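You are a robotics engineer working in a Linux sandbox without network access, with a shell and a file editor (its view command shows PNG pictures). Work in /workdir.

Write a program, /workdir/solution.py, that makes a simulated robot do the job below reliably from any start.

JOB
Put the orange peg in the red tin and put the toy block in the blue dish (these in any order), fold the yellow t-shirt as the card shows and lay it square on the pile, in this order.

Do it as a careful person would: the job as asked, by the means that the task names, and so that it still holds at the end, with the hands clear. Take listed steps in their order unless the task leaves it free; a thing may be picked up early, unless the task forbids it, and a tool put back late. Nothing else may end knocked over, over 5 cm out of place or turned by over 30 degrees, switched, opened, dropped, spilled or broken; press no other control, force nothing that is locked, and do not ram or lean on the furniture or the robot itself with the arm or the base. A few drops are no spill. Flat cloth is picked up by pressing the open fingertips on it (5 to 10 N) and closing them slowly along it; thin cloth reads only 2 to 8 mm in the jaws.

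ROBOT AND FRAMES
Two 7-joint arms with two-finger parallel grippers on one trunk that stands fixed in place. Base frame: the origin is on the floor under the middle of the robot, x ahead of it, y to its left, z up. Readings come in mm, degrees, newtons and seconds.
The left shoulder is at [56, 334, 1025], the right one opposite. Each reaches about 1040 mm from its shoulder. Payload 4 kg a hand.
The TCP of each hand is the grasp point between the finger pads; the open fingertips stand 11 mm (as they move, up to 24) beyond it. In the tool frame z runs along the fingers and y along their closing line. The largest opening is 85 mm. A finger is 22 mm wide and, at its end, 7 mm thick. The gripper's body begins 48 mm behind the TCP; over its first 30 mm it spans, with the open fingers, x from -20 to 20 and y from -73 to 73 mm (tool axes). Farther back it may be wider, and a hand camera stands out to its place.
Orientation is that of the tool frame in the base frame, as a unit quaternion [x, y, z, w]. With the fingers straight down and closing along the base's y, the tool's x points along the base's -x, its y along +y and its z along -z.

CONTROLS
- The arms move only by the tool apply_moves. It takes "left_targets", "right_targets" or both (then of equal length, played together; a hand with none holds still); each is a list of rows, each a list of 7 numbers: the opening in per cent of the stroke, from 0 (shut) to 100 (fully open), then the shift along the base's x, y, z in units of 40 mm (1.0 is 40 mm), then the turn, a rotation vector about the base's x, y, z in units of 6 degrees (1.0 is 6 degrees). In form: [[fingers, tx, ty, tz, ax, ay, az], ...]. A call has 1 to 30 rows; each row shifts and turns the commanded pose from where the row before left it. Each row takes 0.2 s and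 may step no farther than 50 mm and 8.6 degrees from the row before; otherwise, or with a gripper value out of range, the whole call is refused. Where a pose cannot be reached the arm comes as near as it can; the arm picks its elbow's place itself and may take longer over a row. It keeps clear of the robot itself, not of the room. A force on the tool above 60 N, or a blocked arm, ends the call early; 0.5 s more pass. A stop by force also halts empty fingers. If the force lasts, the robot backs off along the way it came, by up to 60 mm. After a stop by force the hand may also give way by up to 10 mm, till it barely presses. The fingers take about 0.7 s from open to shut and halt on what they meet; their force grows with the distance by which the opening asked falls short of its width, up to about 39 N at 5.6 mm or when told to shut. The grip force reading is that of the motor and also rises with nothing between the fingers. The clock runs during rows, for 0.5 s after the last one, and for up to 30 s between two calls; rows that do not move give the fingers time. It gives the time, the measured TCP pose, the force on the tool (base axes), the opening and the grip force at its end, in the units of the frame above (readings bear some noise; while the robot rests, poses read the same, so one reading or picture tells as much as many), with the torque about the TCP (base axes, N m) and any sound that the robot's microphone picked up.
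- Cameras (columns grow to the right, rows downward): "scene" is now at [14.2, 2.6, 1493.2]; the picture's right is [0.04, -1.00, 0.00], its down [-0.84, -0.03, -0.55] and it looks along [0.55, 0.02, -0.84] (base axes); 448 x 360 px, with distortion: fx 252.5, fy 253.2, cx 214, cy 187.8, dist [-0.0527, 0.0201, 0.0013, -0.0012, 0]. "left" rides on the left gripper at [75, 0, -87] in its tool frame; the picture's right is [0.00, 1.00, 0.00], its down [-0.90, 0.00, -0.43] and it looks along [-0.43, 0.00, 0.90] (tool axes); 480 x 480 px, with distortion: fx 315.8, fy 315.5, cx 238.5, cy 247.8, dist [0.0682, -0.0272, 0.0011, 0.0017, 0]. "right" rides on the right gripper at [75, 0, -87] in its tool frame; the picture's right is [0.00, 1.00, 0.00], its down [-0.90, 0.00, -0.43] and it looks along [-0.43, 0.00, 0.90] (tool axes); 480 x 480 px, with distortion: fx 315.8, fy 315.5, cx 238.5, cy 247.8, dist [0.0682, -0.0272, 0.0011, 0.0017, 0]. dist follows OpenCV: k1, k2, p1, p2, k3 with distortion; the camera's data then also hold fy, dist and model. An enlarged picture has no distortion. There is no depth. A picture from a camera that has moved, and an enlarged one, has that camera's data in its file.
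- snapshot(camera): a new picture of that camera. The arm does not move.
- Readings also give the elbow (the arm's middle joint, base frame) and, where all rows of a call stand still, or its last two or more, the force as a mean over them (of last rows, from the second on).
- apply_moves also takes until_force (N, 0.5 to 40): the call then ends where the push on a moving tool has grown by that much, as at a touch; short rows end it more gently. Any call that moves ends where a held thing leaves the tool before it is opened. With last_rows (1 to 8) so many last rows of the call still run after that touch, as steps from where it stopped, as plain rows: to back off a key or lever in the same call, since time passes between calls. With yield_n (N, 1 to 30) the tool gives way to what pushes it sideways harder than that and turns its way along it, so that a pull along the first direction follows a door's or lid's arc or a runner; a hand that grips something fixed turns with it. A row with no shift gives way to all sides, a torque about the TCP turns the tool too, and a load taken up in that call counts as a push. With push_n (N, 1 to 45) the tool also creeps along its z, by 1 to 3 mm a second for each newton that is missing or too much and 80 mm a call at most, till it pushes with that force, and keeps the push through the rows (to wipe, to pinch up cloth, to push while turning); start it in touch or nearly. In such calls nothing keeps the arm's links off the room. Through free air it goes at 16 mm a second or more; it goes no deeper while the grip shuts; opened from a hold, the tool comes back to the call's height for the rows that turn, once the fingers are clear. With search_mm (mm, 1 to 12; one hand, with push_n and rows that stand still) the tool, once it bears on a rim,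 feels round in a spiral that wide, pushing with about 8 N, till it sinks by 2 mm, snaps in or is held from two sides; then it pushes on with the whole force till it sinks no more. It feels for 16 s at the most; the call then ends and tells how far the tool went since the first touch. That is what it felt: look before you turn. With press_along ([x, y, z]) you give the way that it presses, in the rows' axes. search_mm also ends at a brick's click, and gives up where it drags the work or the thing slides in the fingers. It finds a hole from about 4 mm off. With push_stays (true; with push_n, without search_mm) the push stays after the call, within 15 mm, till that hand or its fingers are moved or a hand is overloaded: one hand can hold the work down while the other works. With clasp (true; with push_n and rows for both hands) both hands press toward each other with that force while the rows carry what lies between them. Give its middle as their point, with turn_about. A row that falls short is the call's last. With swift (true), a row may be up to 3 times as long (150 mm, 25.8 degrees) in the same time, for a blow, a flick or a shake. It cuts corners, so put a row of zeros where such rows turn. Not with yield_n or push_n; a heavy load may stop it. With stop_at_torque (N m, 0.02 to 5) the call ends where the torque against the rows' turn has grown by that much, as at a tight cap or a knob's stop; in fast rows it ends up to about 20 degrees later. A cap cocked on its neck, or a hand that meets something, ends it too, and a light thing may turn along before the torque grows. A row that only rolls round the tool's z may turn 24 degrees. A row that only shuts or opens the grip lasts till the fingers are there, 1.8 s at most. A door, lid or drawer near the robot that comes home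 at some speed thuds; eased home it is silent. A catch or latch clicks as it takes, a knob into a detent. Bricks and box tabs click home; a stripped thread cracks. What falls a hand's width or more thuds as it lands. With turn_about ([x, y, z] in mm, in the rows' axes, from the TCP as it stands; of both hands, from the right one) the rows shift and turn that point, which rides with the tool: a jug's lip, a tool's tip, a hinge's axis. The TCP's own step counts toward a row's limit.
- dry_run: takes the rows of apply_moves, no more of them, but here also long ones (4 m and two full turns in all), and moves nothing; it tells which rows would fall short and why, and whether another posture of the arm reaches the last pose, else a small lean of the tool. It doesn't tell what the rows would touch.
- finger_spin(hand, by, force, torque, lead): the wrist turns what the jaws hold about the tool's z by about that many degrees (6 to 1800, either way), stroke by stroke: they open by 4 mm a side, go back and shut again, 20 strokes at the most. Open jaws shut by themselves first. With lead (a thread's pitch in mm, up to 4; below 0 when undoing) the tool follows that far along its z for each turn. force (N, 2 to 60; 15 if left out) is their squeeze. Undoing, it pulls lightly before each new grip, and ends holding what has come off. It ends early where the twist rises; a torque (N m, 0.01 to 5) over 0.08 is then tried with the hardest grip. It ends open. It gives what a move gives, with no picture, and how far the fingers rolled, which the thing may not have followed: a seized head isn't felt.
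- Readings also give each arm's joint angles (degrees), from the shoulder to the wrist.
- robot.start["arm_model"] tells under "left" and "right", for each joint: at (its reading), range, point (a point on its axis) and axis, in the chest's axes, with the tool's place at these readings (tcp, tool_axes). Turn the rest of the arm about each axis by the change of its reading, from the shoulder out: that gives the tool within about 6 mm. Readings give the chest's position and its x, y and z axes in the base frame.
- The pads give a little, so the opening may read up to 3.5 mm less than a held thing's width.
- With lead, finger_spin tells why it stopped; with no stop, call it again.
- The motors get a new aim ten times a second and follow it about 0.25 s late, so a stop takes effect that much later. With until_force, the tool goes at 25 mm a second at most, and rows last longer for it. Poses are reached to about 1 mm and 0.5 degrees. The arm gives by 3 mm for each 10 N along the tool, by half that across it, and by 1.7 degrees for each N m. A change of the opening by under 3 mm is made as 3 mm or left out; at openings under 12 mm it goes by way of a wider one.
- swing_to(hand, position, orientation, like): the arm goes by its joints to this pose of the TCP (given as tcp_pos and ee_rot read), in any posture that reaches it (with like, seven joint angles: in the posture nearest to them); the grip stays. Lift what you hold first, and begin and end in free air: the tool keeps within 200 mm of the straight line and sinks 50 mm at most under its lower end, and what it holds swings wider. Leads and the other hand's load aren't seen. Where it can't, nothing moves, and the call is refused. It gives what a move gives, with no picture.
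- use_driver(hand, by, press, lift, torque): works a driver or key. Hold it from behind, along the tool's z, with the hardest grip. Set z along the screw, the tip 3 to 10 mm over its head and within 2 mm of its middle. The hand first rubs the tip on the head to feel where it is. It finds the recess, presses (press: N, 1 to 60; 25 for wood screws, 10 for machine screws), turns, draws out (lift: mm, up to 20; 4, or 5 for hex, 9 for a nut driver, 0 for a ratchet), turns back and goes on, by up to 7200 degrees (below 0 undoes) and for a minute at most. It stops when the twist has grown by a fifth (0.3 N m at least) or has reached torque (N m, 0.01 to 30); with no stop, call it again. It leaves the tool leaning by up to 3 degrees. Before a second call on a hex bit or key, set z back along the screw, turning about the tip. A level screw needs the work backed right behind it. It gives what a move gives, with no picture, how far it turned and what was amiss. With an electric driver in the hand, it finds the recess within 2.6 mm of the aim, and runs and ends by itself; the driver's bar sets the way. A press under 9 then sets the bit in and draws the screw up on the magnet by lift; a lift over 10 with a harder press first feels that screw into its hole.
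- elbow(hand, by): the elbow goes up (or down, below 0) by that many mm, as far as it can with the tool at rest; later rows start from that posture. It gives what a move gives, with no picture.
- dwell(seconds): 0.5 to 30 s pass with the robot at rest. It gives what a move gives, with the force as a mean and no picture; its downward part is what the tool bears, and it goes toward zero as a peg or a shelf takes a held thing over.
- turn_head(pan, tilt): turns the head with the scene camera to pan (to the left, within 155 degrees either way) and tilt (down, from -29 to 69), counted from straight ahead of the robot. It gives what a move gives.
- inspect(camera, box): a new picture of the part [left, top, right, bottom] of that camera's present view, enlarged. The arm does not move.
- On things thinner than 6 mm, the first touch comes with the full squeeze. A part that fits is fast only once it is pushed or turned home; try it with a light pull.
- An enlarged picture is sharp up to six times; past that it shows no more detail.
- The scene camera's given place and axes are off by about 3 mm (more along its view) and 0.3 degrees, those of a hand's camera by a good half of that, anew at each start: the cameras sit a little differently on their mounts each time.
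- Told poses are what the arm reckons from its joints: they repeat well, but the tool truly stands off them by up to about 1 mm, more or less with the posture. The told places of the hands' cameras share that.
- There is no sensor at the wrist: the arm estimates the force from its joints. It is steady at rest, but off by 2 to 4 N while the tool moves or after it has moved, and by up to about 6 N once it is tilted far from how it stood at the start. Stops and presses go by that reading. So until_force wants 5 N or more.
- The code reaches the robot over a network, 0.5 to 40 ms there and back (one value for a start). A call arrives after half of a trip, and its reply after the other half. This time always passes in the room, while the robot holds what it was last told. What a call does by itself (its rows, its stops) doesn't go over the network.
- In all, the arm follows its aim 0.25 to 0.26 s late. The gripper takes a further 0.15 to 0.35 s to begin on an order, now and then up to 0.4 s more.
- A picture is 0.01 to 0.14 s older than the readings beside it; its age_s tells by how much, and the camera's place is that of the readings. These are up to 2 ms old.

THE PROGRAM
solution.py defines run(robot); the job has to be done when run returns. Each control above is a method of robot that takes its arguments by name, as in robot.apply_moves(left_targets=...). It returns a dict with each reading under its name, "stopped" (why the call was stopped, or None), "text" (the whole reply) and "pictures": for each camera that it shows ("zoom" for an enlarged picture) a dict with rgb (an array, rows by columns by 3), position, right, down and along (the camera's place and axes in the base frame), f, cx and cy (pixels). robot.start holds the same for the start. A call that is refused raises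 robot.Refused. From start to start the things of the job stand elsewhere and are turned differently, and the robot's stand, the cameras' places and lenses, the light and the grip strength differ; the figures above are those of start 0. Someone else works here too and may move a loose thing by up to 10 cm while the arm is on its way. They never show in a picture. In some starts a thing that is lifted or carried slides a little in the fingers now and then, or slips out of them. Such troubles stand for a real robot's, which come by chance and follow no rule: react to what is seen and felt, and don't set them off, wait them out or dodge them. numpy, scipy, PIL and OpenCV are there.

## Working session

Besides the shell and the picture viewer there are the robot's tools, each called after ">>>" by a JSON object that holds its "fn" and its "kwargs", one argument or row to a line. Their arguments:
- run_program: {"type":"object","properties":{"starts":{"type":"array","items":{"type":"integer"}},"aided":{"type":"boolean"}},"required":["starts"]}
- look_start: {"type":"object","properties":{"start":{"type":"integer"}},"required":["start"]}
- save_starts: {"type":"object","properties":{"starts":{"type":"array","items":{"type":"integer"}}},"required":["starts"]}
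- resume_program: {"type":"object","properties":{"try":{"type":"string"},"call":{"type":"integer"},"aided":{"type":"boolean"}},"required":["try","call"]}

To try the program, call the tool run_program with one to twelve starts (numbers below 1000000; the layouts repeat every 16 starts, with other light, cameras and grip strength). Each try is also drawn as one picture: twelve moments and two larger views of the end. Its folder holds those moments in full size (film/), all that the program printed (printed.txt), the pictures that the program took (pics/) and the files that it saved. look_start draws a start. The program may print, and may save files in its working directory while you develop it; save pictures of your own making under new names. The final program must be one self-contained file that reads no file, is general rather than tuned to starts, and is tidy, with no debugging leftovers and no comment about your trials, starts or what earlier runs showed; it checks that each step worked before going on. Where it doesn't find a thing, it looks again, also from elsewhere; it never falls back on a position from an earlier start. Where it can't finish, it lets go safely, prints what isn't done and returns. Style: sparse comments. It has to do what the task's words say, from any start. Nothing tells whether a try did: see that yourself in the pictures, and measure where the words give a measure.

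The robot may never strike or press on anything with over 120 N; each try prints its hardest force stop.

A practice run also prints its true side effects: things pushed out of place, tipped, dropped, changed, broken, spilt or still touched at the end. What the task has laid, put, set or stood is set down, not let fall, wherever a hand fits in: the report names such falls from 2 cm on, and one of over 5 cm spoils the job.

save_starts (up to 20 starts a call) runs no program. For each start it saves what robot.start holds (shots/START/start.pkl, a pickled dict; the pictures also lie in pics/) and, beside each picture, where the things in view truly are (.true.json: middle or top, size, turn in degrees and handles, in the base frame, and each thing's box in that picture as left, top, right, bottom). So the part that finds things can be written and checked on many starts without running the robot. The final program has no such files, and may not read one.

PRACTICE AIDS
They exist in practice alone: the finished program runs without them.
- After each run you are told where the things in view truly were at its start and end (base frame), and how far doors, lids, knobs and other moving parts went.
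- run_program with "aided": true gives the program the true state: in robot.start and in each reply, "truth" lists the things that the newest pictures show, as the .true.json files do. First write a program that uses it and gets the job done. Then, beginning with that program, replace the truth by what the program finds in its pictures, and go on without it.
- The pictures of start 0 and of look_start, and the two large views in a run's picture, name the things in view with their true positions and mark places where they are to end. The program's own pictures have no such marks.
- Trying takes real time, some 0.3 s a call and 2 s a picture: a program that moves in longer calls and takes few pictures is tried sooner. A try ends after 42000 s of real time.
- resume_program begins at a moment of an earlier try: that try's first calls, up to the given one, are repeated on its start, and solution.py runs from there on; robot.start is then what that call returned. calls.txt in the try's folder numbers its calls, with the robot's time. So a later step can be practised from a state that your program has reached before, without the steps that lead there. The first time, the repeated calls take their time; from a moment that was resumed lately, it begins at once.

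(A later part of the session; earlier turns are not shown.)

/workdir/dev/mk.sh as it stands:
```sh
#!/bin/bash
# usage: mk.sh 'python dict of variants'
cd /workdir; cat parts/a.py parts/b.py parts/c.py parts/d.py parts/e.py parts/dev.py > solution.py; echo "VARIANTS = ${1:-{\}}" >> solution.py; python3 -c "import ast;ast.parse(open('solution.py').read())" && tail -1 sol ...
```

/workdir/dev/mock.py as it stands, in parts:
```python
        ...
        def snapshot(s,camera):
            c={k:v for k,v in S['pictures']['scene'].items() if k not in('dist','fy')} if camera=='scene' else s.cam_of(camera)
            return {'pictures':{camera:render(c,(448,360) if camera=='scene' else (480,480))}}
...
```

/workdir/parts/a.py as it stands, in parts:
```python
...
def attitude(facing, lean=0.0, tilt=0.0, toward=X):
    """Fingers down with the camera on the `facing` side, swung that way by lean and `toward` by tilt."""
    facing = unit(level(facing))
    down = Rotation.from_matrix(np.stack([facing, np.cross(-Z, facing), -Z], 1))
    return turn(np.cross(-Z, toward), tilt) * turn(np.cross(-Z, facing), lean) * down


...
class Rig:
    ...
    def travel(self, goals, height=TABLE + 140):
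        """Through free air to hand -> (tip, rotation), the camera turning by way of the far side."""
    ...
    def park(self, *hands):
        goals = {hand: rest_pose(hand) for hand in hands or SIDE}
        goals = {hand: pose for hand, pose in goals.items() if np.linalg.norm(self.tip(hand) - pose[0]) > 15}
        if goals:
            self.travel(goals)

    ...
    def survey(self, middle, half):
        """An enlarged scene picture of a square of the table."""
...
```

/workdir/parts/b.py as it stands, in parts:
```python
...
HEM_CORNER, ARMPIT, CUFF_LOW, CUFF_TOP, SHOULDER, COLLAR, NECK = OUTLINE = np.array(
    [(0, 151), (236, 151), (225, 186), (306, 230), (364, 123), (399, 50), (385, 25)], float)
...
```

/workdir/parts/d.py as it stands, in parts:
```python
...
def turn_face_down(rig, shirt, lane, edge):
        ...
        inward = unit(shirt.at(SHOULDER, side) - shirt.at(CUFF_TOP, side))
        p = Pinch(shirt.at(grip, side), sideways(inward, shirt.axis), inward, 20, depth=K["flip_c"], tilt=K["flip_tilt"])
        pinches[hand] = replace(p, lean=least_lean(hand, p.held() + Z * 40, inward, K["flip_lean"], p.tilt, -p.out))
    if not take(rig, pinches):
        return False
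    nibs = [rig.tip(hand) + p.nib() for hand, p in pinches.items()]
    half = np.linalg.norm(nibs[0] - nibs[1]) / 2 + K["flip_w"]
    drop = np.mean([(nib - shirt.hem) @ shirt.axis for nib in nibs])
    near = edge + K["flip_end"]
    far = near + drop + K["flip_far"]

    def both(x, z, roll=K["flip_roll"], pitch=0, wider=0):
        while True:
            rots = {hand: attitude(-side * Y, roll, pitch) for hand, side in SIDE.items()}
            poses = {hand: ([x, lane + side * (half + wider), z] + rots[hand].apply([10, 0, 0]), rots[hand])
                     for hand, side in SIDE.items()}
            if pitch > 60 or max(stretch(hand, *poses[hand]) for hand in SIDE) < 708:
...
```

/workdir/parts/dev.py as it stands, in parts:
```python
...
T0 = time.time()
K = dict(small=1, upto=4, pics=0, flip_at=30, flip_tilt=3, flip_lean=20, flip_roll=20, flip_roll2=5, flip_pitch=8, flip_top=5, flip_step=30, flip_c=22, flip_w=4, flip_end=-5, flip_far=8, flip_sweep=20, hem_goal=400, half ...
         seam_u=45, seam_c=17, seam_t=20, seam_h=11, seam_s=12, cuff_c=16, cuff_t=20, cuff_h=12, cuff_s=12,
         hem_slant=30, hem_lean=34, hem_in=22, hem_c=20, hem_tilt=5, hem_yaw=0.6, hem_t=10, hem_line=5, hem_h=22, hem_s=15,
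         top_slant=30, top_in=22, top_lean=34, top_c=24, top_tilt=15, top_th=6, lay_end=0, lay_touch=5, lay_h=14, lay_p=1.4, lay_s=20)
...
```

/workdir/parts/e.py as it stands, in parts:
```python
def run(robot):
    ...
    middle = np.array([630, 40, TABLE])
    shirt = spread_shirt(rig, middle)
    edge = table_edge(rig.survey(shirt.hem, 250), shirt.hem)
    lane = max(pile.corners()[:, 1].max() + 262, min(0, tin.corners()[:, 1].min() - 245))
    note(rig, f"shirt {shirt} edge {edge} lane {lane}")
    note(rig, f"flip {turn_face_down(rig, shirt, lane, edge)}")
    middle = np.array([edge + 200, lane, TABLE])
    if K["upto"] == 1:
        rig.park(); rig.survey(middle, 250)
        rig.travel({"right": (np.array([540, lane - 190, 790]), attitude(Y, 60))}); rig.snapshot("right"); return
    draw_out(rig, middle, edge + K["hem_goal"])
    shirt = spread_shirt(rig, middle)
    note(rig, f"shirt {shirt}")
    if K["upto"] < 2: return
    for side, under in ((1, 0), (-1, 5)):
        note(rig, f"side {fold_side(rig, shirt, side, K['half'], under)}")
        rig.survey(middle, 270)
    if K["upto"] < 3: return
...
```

```bash
cd /workdir; cat parts/b.py; cat parts/c.py
```

```text
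# Seeing

# Log ratios (red/green, green/blue) against the white of the table.
COLOURS = {"table": [(0, 0)], "shirt": [(0.24, 0.81), (0.28, 1.1)], "red": [(0.93, 0.11), (1.3, 0.2)],
           "orange": [(0.58, 0.55), (0.75, 0.85)], "green": [(-0.32, 0.2)], "blue": [(-0.42, -0.32), (-0.8, -0.43)],
           "wood": [(0.1, 0.3)], "letter": [(-0.3, 0.55)]}


def project(picture, points):
    d = points - np.asarray(picture["position"])
    depth = np.maximum(d @ picture["along"], 1)
    x, y = d @ picture["right"] / depth, d @ picture["down"] / depth
    if "dist" in picture:
        k1, k2, p1, p2, k3 = picture["dist"]
        r = x * x + y * y
        s = 1 + np.minimum(r, 2.5) * (k1 + np.minimum(r, 2.5) * (k2 + np.minimum(r, 2.5) * k3))
        x, y = x * s + 2 * p1 * x * y + p2 * (r + 2 * x * x), y * s + p1 * (r + 2 * y * y) + 2 * p2 * x * y
    return np.stack([picture["f"] * x + picture["cx"], picture.get("fy", picture["f"]) * y + picture["cy"]], -1)


def chroma(rgb):
    log = np.log(rgb.astype(np.float32) + 3)
    return log[..., :2] - log[..., 1:]


def white_of(picture):
    """The chroma of the bright, pale parts of a picture."""
    rgb = cv2.blur(picture["rgb"], (5, 5)).reshape(-1, 3)
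    tint, light = chroma(rgb), rgb.mean(1)
    pale = (np.linalg.norm(tint - (0.03, 0.07), axis=1) < 0.2) & (light > 60) & (rgb.max(1) < 250)
    if pale.mean() < 0.02:
        return np.array([0.03, 0.07])
    return np.median(tint[pale & (light >= np.median(light[pale]))], axis=0)


class Plan:
    """A picture as seen from straight above at height z, a millimetre to the cell, sorted by colour."""

    def __init__(self, picture, middle, half, z=CLOTH):
        self.corner, self.z = np.round(middle[:2]) - half, z
        cells = np.moveaxis(np.indices((2 * half + 1,) * 2), 0, -1)
        pixels = project(picture, self.place(cells)).astype(np.float32)
        self.seen = ((pixels >= 1) & (pixels <= np.array(picture["rgb"].shape[1::-1]) - 2)).all(-1)
        self.rgb = cv2.remap(cv2.GaussianBlur(picture["rgb"], (0, 0), 0.8), pixels, None, cv2.INTER_LINEAR)
        self.tint = chroma(self.rgb) - white_of(picture)
        far = [np.min([np.linalg.norm(self.tint - c, axis=-1) for c in shades], 0) for shades in COLOURS.values()]
        self.dark = self.rgb.max(-1) < 45
        self.label = np.where(self.seen & ~self.dark, np.argmin(far, 0), -1)

    def place(self, cells):
        return np.concatenate([cells + self.corner, np.full(cells.shape[:-1] + (1,), self.z)], -1)

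    def points(self, mask):
        return self.place(np.argwhere(mask))

    def sample(self, grid, points):
        return ndimage.map_coordinates(grid.astype(np.float32), np.moveaxis(points[..., :2] - self.corner, -1, 0),
                                       order=1)

    def mask(self, *names):
        return np.isin(self.label, [list(COLOURS).index(name) for name in names])

    def shirt(self):
        """The yellow shirt with its print."""
        found = blobs(self.mask("shirt"), 2)
        if not found:
            return np.zeros_like(self.seen)
        rim = morph(found[0], cv2.MORPH_DILATE, 4) & (self.tint[..., 1] > 0.33) & (self.label >= 0)
        return ndimage.binary_fill_holes(morph(found[0] | rim, cv2.MORPH_CLOSE, 4))


def morph(mask, operation, radius):
    disc = cv2.getStructuringElement(cv2.MORPH_ELLIPSE, (2 * radius + 1,) * 2)
    return cv2.morphologyEx(mask.astype(np.uint8), operation, disc) > 0


def blobs(mask, radius):
    """The parts of a mask that are thicker than a disc, the largest first."""
    labels, count = ndimage.label(morph(mask, cv2.MORPH_OPEN, radius))
    areas = np.bincount(labels.ravel(), minlength=count + 1)[1:]
    return [labels == i + 1 for i in np.argsort(-areas)[:12] if areas[i] > 150]


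@dataclass
class Box:
    middle: np.ndarray
    axis: np.ndarray
    length: float
    width: float

    def corners(self):
        return np.array([self.middle + i * self.length / 2 * self.axis + j * self.width / 2 * across(self.axis)
                         for i, j in ((1, 1), (1, -1), (-1, -1), (-1, 1))])

    def distance(self, points):
        d = np.abs((points - self.middle) @ np.stack([self.axis, across(self.axis)], 1))
        return np.linalg.norm(np.maximum(d - (self.length / 2, self.width / 2), 0), axis=-1)

    def along(self, direction):
        """The same box, with the side nearest to a direction as its axis."""
        quarters = int(round((bearing(direction) - bearing(self.axis)) / 90))
        sizes = (self.width, self.length) if quarters % 2 else (self.length, self.width)
        return Box(self.middle, heading(bearing(self.axis) + 90 * quarters), *sizes)


def box_round(points):
    middle, (a, b), angle = cv2.minAreaRect(points[:, :2].astype(np.float32))
    return Box(level(middle, points[0, 2]), heading(angle if a >= b else angle + 90), max(a, b), min(a, b))


@dataclass
class Kind:
    """What a thing looks like: its colours, its height and the limits of its outline."""
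    name: str
    colours: tuple
    height: float
    lengths: tuple
    widths: tuple


PEG = Kind("orange peg", ("orange",), 17, (55, 115), (12, 55))
BLOCK = Kind("toy block", ("wood", "letter"), 32, (24, 75), (22, 60))
TIN = Kind("red tin", ("red",), 40, (95, 200), (90, 180))
DISH = Kind("blue dish", ("blue",), 20, (75, 150), (65, 130))


def find(kind, picture, middle, half, floor=TABLE):
    """The outline of a thing in a picture, or None."""
    plan = Plan(picture, middle, half, floor + kind.height / 2)
    mask = plan.mask(*kind.colours)
    for other in {"green", "shirt", "red"} - set(kind.colours):
        mask &= ~morph(morph(plan.mask(other), cv2.MORPH_OPEN, 10), cv2.MORPH_DILATE, 3)
    mask = morph(morph(mask, cv2.MORPH_OPEN, 1), cv2.MORPH_CLOSE, 8 if kind is PEG else 3)
    shirt, found = plan.shirt(), []
    for blob in blobs(mask, 8 if kind is BLOCK else 2):
        box = box_round(plan.points(blob))
        filled = ndimage.binary_fill_holes(blob).sum() / (box.length * box.width)
        fits = kind.lengths[0] < box.length < kind.lengths[1] and kind.widths[0] < box.width < kind.widths[1]
        lettered = kind is not BLOCK or plan.mask("letter", "green")[blob].mean() > 0.02
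        if fits and lettered and filled > 0.5 and shirt[blob].mean() < 0.5:
            found.append(box)
    return min(found, key=lambda box: np.linalg.norm(level(box.middle - middle)), default=None)


def find_pile(picture, middle, half, z):
    """The top of the pile, if it lies at height z."""
    plan = Plan(picture, middle, half, z)
    for blob in blobs(morph(plan.mask("green"), cv2.MORPH_CLOSE, 3), 8):
        box = box_round(plan.points(blob)).along(X)
        if min(box.length, box.width) > 120:
            return box
    return None


def table_edge(picture, inside):
    """How far ahead the table begins, given a point near its front."""
    plan = Plan(picture, inside, 250, TABLE)
    light = np.log(plan.rgb.astype(np.float32) + 10)
    change = np.abs(ndimage.gaussian_filter1d(light, 1.5, axis=0, order=1)).sum(-1)
    profile = np.percentile(change, 30, axis=1)[150:245]
    peaks = np.flatnonzero((profile == ndimage.maximum_filter1d(profile, 7)) & (profile > 0.3 * profile.max()))
    return plan.corner[0] + 150 + peaks[-1]


# Half of a t-shirt's outline: from the hem along the shirt, and out from its middle.
HEM_CORNER, ARMPIT, CUFF_LOW, CUFF_TOP, SHOULDER, COLLAR, NECK = OUTLINE = np.array(
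    [(0, 151), (236, 151), (225, 186), (306, 230), (364, 123), (399, 50), (385, 25)], float)


@dataclass
class Shirt:
    hem: np.ndarray
    axis: np.ndarray
    scale: np.ndarray
    match: float = 0.0
    face_up: bool = False

    def at(self, point, side=1):
        """A point of the outline; side is 1 on the robot's left."""
        u, v = np.asarray(point) * self.scale
        return self.hem + u * self.axis + v * self.out(side)

    def out(self, side):
        return across(self.axis) * np.sign(self.axis[0]) * side

    def outline(self):
        return np.array([self.at(p) for p in OUTLINE] + [self.at(p, -1) for p in OUTLINE[::-1]])


def fit_shirt(plan):
    """The pose of the spread shirt, or None."""
    mask = plan.shirt()
    if mask.sum() < 40000:
        return None
    centre = plan.points(mask).mean(0)

    def placed(p):
        axis = heading(p[2])
        return Shirt(centre + [p[0], p[1], 0] - 200 * axis, axis, 1 + np.array(p[3:]) / 200)

    def misfit(p):
        drawn = np.zeros(mask.shape, np.uint8)
        cv2.fillPoly(drawn, [np.int32((placed(p).outline()[:, :2] - plan.corner)[:, ::-1] * 16)], 1, shift=4)
        return np.count_nonzero(drawn ^ mask) / np.count_nonzero(mask)

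    guess = np.array(min(([0, 0, a, 0, 0] for a in range(0, 360, 10)), key=misfit), float)
    best = optimize.minimize(misfit, guess, method="Nelder-Mead", options={
        "initial_simplex": guess + np.r_[np.zeros((1, 5)), 6 * np.eye(5)], "xatol": 0.2, "fatol": 1e-3})
    return replace(placed(best.x), match=1 - best.fun, face_up=(plan.mask("red") & mask).sum() > 800)


def edge_offset(plan, mask, point, out, reach=30, half=10):
    """How far beyond point, along out, the cloth ends; None if its edge isn't in sight."""
    steps = np.arange(-reach, reach + 1.0)
    grid = point + steps[:, None, None] * out + np.arange(-half, half + 1.0)[:, None] * across(out)
    cloth = plan.sample(mask, grid) > 0.5
    clear = plan.sample(plan.seen & ~plan.dark, grid) > 0.5
    ends = [np.flatnonzero(line)[-1] for line in cloth.T if line.any()]
    ends = [steps[i] + 0.5 for i in ends if i < len(steps) - 4 and clear[i + 4].mean() > 0.5]
    return float(np.median(ends)) if len(ends) > half else None


# Looking for things

def shoulder_line(hand, point):
    return unit(level(point - [56, 334 * SIDE[hand], 0]))


def look_down(rig, hand, middle, radius, height, facing=None):
    """A picture from the hand's camera, from straight above, with the fingers out of the way."""
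    facing = shoulder_line(hand, middle) if facing is None else facing
    rot = attitude(facing, 25)
    tip = level(middle, TABLE + height - 132) - facing * max(radius - 10, 35)
    rig.travel({hand: (within_reach(hand, tip, rot), rot)}, tip[2])
    return rig.snapshot(hand)


def search(rig, finder, name, sides=(1, -1, 0)):
    """finder(picture, middle, half), tried over the table with the scene camera and then with the hands."""
    rig.park()
    for side in sides:
        middle = np.array([620, 340 * side, TABLE])
        found = finder(rig.survey(middle, 260), middle, 280)
        if found:
            return found
    for side in sides:
        hand = "left" if side >= 0 else "right"
        for x in (520, 690):
            middle = np.array([x, 340 * side, TABLE])
            found = finder(look_down(rig, hand, middle, 70, 360, X), middle, 280)
            if found:
                return found
        rig.park(hand)
    raise Trouble(f"the {name} was not found")


def search_for(rig, kind, side):
    return search(rig, lambda *view: find(kind, *view), kind.name, (side, -side, 0))


def close_look(rig, hand, kind, box):
    """A thing's outline from straight above it, following it if it has been moved."""
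    small = kind.height * kind.lengths[1] < 2500
    height = 230 if small else 270
    for _ in range(5):
        picture = look_down(rig, hand, box.middle, box.length / 2, height)
        found = find(kind, picture, box.middle, 220)
        if found and np.linalg.norm(level(found.middle - box.middle)) < 25:
            return found
        box, height = found or box, height if found else height + 60
    return None


# The peg and the block

def choose_grasp(hand, kind, box, goal, obstacles):
    """The direction and lean of a grasp that has room and reaches both places."""
    options = []
    for quarter in range(0, 360, 90 if kind is BLOCK else 180):
        facing = heading(bearing(box.axis) + quarter)
        if facing @ shoulder_line(hand, box.middle) < -0.3:
            continue
        lean = max(least_lean(hand, level(box.middle, TABLE + 20), facing),
                   least_lean(hand, level(goal, TABLE + 20), shoulder_line(hand, goal)))
        fingers = box.middle + np.outer((-55, -30, 30, 55), across(facing))
        room = min([other.distance(fingers).min() for other in obstacles] + [25])
        options.append((2 * room - lean + facing[0], facing, lean))
    return max(options, key=lambda option: option[0])[1:]


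def pick(rig, hand, kind, box, goal, obstacles):
    """True once the thing is in the fingers and lifted."""
    facing, lean = choose_grasp(hand, kind, box, goal, obstacles)
    rot, low = attitude(facing, lean), TABLE + 0.25 * kind.height + 10 * np.sin(np.radians(lean)) + 1

    def grasp_point(found):
        return level(found.middle, low) + facing * np.tan(np.radians(lean)) * kind.height / 4

    rig.jaws({hand: min(box.width, 36) + 24})
    rig.travel({hand: (grasp_point(box) + Z * 75, rot)}, TABLE + 90)
    again = find(kind, rig.snapshot(hand), box.middle, 150)
    if not again or np.linalg.norm(level(again.middle - box.middle)) > 10:
        return False
    rig.go({hand: [(grasp_point(box) + Z * (kind.height + 2), rot)]})
    if not rig.move({hand: [(grasp_point(box), rot)]}, 5, until_force=8):
        rig.shift({hand: Z * 90})
        return False
    rig.jaws({hand: 0})
    rig.shift({hand: Z * 20}, 10)
    rig.shift({hand: Z * 75}, 25)
    note(rig, "picked")
    return rig.width(hand) > 5


def set_down(rig, hand, kind, vessel, box, lean):
    """Lower the held thing to the floor of the vessel; False if it had to stay in the fingers or is gone."""
    rot = attitude(shoulder_line(hand, box.middle), lean)
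    low = TABLE + 5 + 0.25 * kind.height + 10 * np.sin(np.radians(lean))
    rig.travel({hand: (level(box.middle, low + vessel.height + 20), rot)}, TABLE + 110)
    if rig.width(hand) < 5:
        return False
    if rig.move({hand: [(level(box.middle, low + 12), rot)]}, 5, until_force=8):
        rig.move({hand: [(level(box.middle, low - 6), rot)]}, 1.5, until_force=6)
    landed = rig.tip(hand)[2] < low + 14
    note(rig, "set")
    if landed:
        rig.jaws({hand: rig.width(hand) + 14}, 3)
    rig.shift({hand: Z * 20}, 10)
    rig.shift({hand: Z * 80})
    return landed


def lies_in(rig, hand, kind, vessel, box):
    box = close_look(rig, hand, vessel, box)
    found = box and find(kind, rig.snapshot(hand), box.middle, 120, TABLE + 4)
    return bool(found) and np.linalg.norm(level(found.middle - box.middle)) < (box.width - found.width) / 2


def stow(rig, kind, vessel, side, pile):
    """Put a thing into its vessel; gives the vessel's outline."""
    for _ in range(6):
        target, box = search_for(rig, vessel, side), search_for(rig, kind, side)
        hand = "left" if (target.middle + box.middle)[1] > 0 else "right"
        box = close_look(rig, hand, kind, box)
        if box and pick(rig, hand, kind, box, target.middle, (pile, target)):
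            lean = np.degrees(np.arccos(min(1, -rig.rot(hand).apply(Z)[2])))
            for _ in range(3):
                target = close_look(rig, hand, vessel, target) or target
                if rig.width(hand) < 5 or set_down(rig, hand, kind, vessel, target, lean):
                    break
            else:
                raise Trouble(f"the {kind.name} did not reach the floor of the {vessel.name}")
            if lies_in(rig, hand, kind, vessel, target):
                return target
    raise Trouble(f"the {kind.name} is not in the {vessel.name}")
```

```bash
cd /workdir; cat dev/grid.py; cat dev/mock.py; ls runs; ls runs/* | head -60; nproc
```

```text
import sys,glob,cv2,numpy as np
# usage: grid.py RUN pattern picks cols width [crop l,t,r,b fractions]
run,pat,picks,cols,W=sys.argv[1:6]; cols=int(cols); W=int(W)
crop=[float(v) for v in sys.argv[6].split(',')] if len(sys.argv)>6 else [0,0,1,1]
ims=[]
for r in [r for k in run.split(',') for r in sorted(glob.glob(f'/workdir/runs/{k}'+('' if 'start' in k else '*')),key=lambda r:int(r.split('start')[-1]))]:
    fs=[f for f in sorted(glob.glob(r+f'/pics/*{pat}*.png')) if not f.split('/')[-1].startswith('000')]
    for i in map(int,picks.split(',')):
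        im=cv2.imread(fs[i]) if -len(fs)<=i<len(fs) else np.zeros((358,448,3),np.uint8); h,w=im.shape[:2]
        im=im[int(crop[1]*h):int(crop[3]*h),int(crop[0]*w):int(crop[2]*w)]
        im=cv2.convertScaleAbs(im,alpha=min(2,225/max(1,np.percentile(im[...,2],97))))
        im=cv2.resize(im,(W,int(W*im.shape[0]/im.shape[1])),interpolation=cv2.INTER_CUBIC)
        cv2.putText(im,r.split('start')[-1],(4,14),0,0.55,(255,0,255),2); ims.append(im)
H=max(i.shape[0] for i in ims); ims=[cv2.copyMakeBorder(i,0,H-i.shape[0],0,0,0) for i in ims]
while len(ims)%cols: ims.append(ims[0]*0)
cv2.imwrite('/tmp/a.png',np.vstack([np.hstack(ims[i:i+cols]) for i in range(0,len(ims),cols)]))
import sys,json,pickle,os
os.chdir('/tmp')
src=open('/workdir/solution.py').read()
def trial(start):
    G={'__name__':'m'}; exec(src,G); np,cv2,R=G['np'],G['cv2'],G['Rotation']
    S=pickle.load(open(f'/workdir/shots/{start}/start.pkl','rb'))
    T={t['name']:t for t in json.load(open(f'/workdir/shots/{start}/pics/000_scene.true.json'))['things'] if 'centre' in t}
    oc=np.array(T['yellow t-shirt']['own_corners'],float); hem=oc[:2].mean(0); edge=440 if start==3 else 390
    pile=np.array(T['folded green t-shirt']['centre'],float); lane=max(0,pile[1]+352)
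    Sh,Bx=G['Shirt'],G['Box']; X=np.array([1.,0,0])
    st={'poly':Sh(hem,G['unit'](np.array(T['yellow t-shirt']['neck'])-hem),np.ones(2)).outline()}
    rect=lambda x,y,z,l,w: Bx(np.array([x,y,z],float),X,l,w).corners()
    def render(c,size):
        im=np.full(size[::-1]+(3,),90,np.uint8)
        def poly(P,col): cv2.fillPoly(im,[np.int32(G['project'](c,np.array(P,float))*16)],col,cv2.LINE_AA,4)
        for x in range(edge,1000,50):
            for y in range(-700,700,50): poly(rect(x+25,y+25,740,52,52),(190,185,175))
        poly(rect(*T['red tin']['centre'],120,120),(170,60,55)); poly(rect(pile[0],pile[1],801,199,180),(90,125,100)); poly(st['poly'],(170,130,50))
        return dict(c,rgb=im)
    class M:
        start=S
        def __init__(s): s.n={k:v for k,v in S.items()}; s.n['stopped']=None; s.n['text']=''; s.reset()
        def reset(s): s.lo={h:999 for h in('left','right')}; s.hi={h:0 for h in s.lo}; s.near=999; s.low=999; s.cam=[999,-999]
        def cam_of(s,h):
            r=R.from_quat(s.n[h+'_ee_rot']); return dict(position=s.n[h+'_tcp_pos']+r.apply([75,0,-87]),right=r.apply([0,1,0]),down=r.apply([-.903,0,-.43]),along=r.apply([-.43,0,.903]),f=315.,cx=240.,cy=240.)
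        def apply_moves(s,left_targets=None,right_targets=None,**k):
            rows={h:r for h,r in(('left',left_targets),('right',right_targets)) if r}
            assert len({len(r) for r in rows.values()})==1 and 1<=len(list(rows.values())[0])<=30
            n=s.n=dict(s.n)
            for i in range(len(list(rows.values())[0])):
                for h,r in rows.items():
                    r=np.array(r[i]); assert np.linalg.norm(r[1:4])*40<=50.01 and np.linalg.norm(r[4:])*6<=8.6 and 0<=r[0]<=100,r
                    n[h+'_tcp_pos']=np.array(n[h+'_tcp_pos'])+r[1:4]*40; q=R.from_rotvec(r[4:]*6,degrees=True)*R.from_quat(n[h+'_ee_rot']); n[h+'_ee_rot']=q.as_quat(); n[h+'_gripper_width']=max(3,r[0]*.85)
                    d=G['stretch'](h,n[h+'_tcp_pos']+q.apply([0,0,24]),q); s.lo[h]=min(s.lo[h],d); s.hi[h]=max(s.hi[h],d)
                    b=G['bearing'](q.apply(X))*G['SIDE'][h]; s.cam=[min(s.cam[0],b),max(s.cam[1],b)]
                P=[n[h+'_tcp_pos']+R.from_quat(n[h+'_ee_rot']).apply([[0,0,-z] for z in range(60,320,20)]+[[75,0,-87]]) for h in s.lo]
                s.near=min(s.near,np.linalg.norm(P[0][:,None]-P[1][None],axis=-1).min())
            return n
        def swing_to(s,hand,position,orientation,like): s.n=dict(s.n); s.n[hand+'_tcp_pos']=np.array(position); s.n[hand+'_ee_rot']=orientation; return s.n
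        def turn_head(s,pan,tilt): return s.n
        def dwell(s,seconds): return s.n
        def snapshot(s,camera):
            c={k:v for k,v in S['pictures']['scene'].items() if k not in('dist','fy')} if camera=='scene' else s.cam_of(camera)
            return {'pictures':{camera:render(c,(448,360) if camera=='scene' else (480,480))}}
        def inspect(s,camera,box):
            c={k:v for k,v in S['pictures']['scene'].items() if k not in('dist','fy')}; k=min(448/(box[2]-box[0]),358/(box[3]-box[1]))
            c.update(f=c['f']*k,cx=(c['cx']-(box[0]+box[2])/2)*k+224,cy=(c['cy']-(box[1]+box[3])/2)*k+179); return {'pictures':{'zoom':render(c,(448,358))}}
    m=M(); sides=[0]
    def note(rig,tag):
        w=tag.split()[0]
        if w in('pile','flip','drawn','side','hem','top') : print(f"  {w:6}",'L %3d-%3d R %3d-%3d near %3d cam %d..%d'%(m.lo['left'],m.hi['left'],m.lo['right'],m.hi['right'],m.near,*m.cam),tag[:0]); m.reset()
        if w=='flip': st['poly']=Sh(np.array([edge+315,lane,743.]),-X,np.ones(2)).outline()
        if w=='drawn': st['poly']=Sh(np.array([edge+400,lane,743.]),-X,np.ones(2)).outline()
        if w=='side':
            sides[0]+=1
            if sides[0]==2: st['poly']=rect(edge+201,lane,746,398,180)
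        if w=='hem': st['poly']=rect(edge+101,lane,750,198,180)
        if w=='top': st['poly']=rect(pile[0],pile[1],811,198,180)
    G['note']=note; G['K']['small']=0; print('start',start); G['run'](m)
for a in sys.argv[1:]: trial(int(a))
002_start0
003_start1
004_start1
005_start1
007_start1
007_start17
007_start33
007_start49
008_start1
008_start17
008_start33
008_start49
008_start65
008_start81
009_start33
011_start1
011_start17
011_start33
011_start49
011_start65
011_start81
012_start3
013_start0
013_start1
013_start3
013_start9
014_start1
014_start113
014_start129
014_start145
014_start161
014_start17
014_start177
014_start33
014_start49
014_start65
014_start81
014_start97
runs/002_start0:
calls.txt
film.png
printed.txt
solution.py

runs/003_start1:
calls.txt
film.png
printed.txt
solution.py

runs/004_start1:
calls.txt
film.png
printed.txt
solution.py

runs/005_start1:
calls.txt
film.png
printed.txt
solution.py

runs/007_start1:
calls.txt
film.png
printed.txt
solution.py

runs/007_start17:
calls.txt
film.png
printed.txt
solution.py

runs/007_start33:
calls.txt
film.png
printed.txt
solution.py

runs/007_start49:
calls.txt
film.png
printed.txt
solution.py

runs/008_start1:
calls.txt
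film.png
log.txt
printed.txt
solution.py

runs/008_start17:
calls.txt
film.png
log.txt
printed.txt
2
```

View /workdir/start0/pics/000_scene.png

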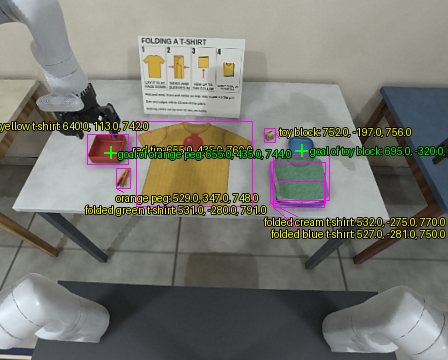

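```bash
cd /workdir; wc dev/e*.py; sed -n 1,60p dev/e3.py | cut -c1-170; cat runs/013_start1/printed.txt | cut -c1-600 | head -30
```

```text
   24    69  1317 dev/e1.py
   19    59  1041 dev/e2.py
   24    67  1236 dev/e3.py
   31    75  1529 dev/e4.py
   32    81  1653 dev/e5.py
   43   116  1939 dev/e6.py
   54   119  2607 dev/e7.py
  227   586 11322 total
def run(robot):
    g=Rig(robot)
    cy=-10
    S={'left':1,'right':-1}
    A=lambda s,p=0: attitude(s*270,(0,-p,0))
    Z=lambda: g.zoom([[370,280,740],[370,-300,740],[850,250,800],[850,-270,800]])
    g.move({h:[([560,cy+s*230,1000],attitude(s*90)),([560,cy+s*230,950],attitude(s*180)),([470,cy+s*125,850],A(s),40),([432,cy+s*128,771],)] for h,s in S.items()},step=48
    g.log('near',1)
    g.still({h:[40]*4 for h in S},push_n=7)
    g.log('press')
    g.snap('left')
    g.still({h:[30,20,10,0] for h in S},push_n=7)
    g.log('shut')
    g.snap('left')
    g.move({h:[([450,cy+s*128,830],),([560,cy+s*128,1050],),([560,cy+s*128,1150],A(s,10)),([420,cy+s*128,1150],A(s,0))] for h,s in S.items()},step=25)
    g.log('hang',1); g.snap('scene');g.snap('left')
    g.move({h:[([440,cy+s*128,1110],),([560,cy+s*128,990],)] for h,s in S.items()},step=20)
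    g.log('mid'); Z()
    g.move({h:[([720,cy+s*128,830],),([775,cy+s*128,775],A(s,8))] for h,s in S.items()},step=20)
    g.log('low',1); Z(); g.snap('left')
    g.still({h:[40,40] for h in S})
    g.log('open'); g.snap('left')
    g.move({h:[(g.pos(h)+[0,0,50],A(s,15)),([650,cy+s*280,1000],A(s,0))] for h,s in S.items()},step=40)
    g.log('up',1); Z(); g.snap('left')
```

```bash
cd /workdir; tail -1 runs/014_start1/solution.py; ls runs/014_start145/pics | tr '\n' ' ' | sed 's/[0-9]*_[a-z]*.json//g'; python3 dev/grid.py 014_start145,014_start129 zoom -5,-4,-3,-2,-1 5 380
```

```text
VARIANTS = {"all":dict(upto=1,small=0),0:dict(pics=1,flip_w=0),1:dict(flip_w=4),2:dict(flip_w=9),3:dict(flip_far=50),4:dict(flip_roll=48,flip_roll2=20),5:dict(flip_lean=5,flip_roll=5,flip_roll2=-10),6:dict(flip_at=55),7:dict(flip_at=55,flip_roll=38,flip_roll2=20,flip_far=40),8:dict(flip_at=42,flip_top=30,flip_far=25),9:dict(flip_c=30,flip_pitch=20,flip_roll2=0,flip_end=30),10:dict(flip_step=10),11:dict(flip_step=49)}
 000_left.png  000_right.png  000_scene.png  002_scene.png  009_zoom.png  010_zoom.png  011_zoom.png  012_zoom.png  016_left.png  017_right.png  031_zoom.png  033_right.png 
```

View /tmp/a.png

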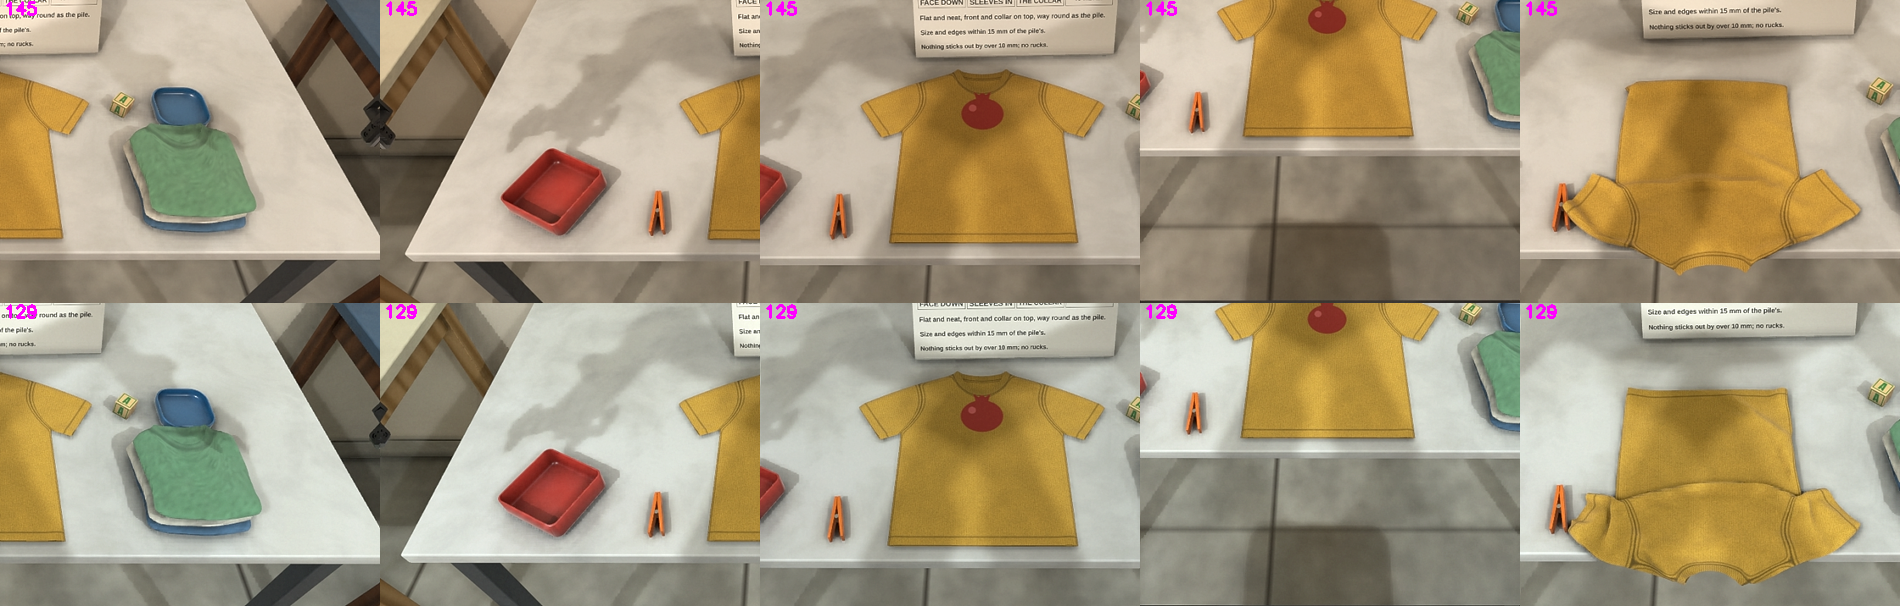

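```bash
cd /workdir; python3 - <<'E'
import re
d=open('parts/d.py').read()
d=d.replace('near = edge + K["flip_end"]','near = edge + K["flip_collar"] + COLLAR[0] - drop')
open('parts/d.py','w').write(d)
e=open('parts/e.py').read()
e=e.replace('''        rig.park(); rig.survey(middle, 250)
        rig.travel({"right": (np.array([540, lane - 190, 790]), attitude(Y, 60))}); rig.snapshot("right"); return''','''        rig.park(); rig.survey(middle, 250); return''')
open('parts/e.py','w').write(e)
v=open('parts/dev.py').read()
v=v.replace('flip_roll2=5, flip_pitch=8, flip_top=5, flip_step=30, flip_c=22, flip_w=4, flip_end=-5, flip_far=8, flip_sweep=20','flip_roll2=0, flip_pitch=20, flip_top=30, flip_step=49, flip_c=30, flip_w=6, flip_collar=-20, flip_far=20, flip_sweep=28')
open('parts/dev.py','w').write(v)
E
dev/mk.sh '{"all":dict(upto=1),0:dict(flip_collar=-45),1:dict(),2:dict(flip_collar=5),3:dict(flip_at=50,flip_collar=-45),4:dict(flip_at=50),5:dict(flip_at=50,flip_collar=5,flip_pitch=0),6:dict(flip_at=70,flip_collar=-45),7:dict(flip_at=70,flip_w=10),8:dict(flip_at=10),9:dict(flip_at=10,flip_collar=5,flip_pitch=0),10:dict(flip_c=38),11:dict(flip_at=50,flip_c=38,flip_w=10)}'; python3 dev/mock.py 1 3
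```

```text
VARIANTS = {"all":dict(upto=1),0:dict(flip_collar=-45),1:dict(),2:dict(flip_collar=5),3:dict(flip_at=50,flip_collar=-45),4:dict(flip_at=50),5:dict(flip_at=50,flip_collar=5,flip_pitch=0),6:dict(flip_at=70,flip_collar=-45),7:dict(flip_at=70,flip_w=10),8:dict(flip_at=10),9:dict(flip_at=10,flip_collar=5,flip_pitch=0),10:dict(flip_c=38),11:dict(flip_at=50,flip_c=38,flip_w=10)}
start 1
  pile   L 543-543 R 564-564 near 481 cam 179..179 
  flip   L 300-707 R 300-707 near 113 cam -97..0 
start 3
  pile   L 587-587 R 585-585 near 479 cam -180..-179 
  flip   L 347-722 R 371-721 near 113 cam -101..0 
```

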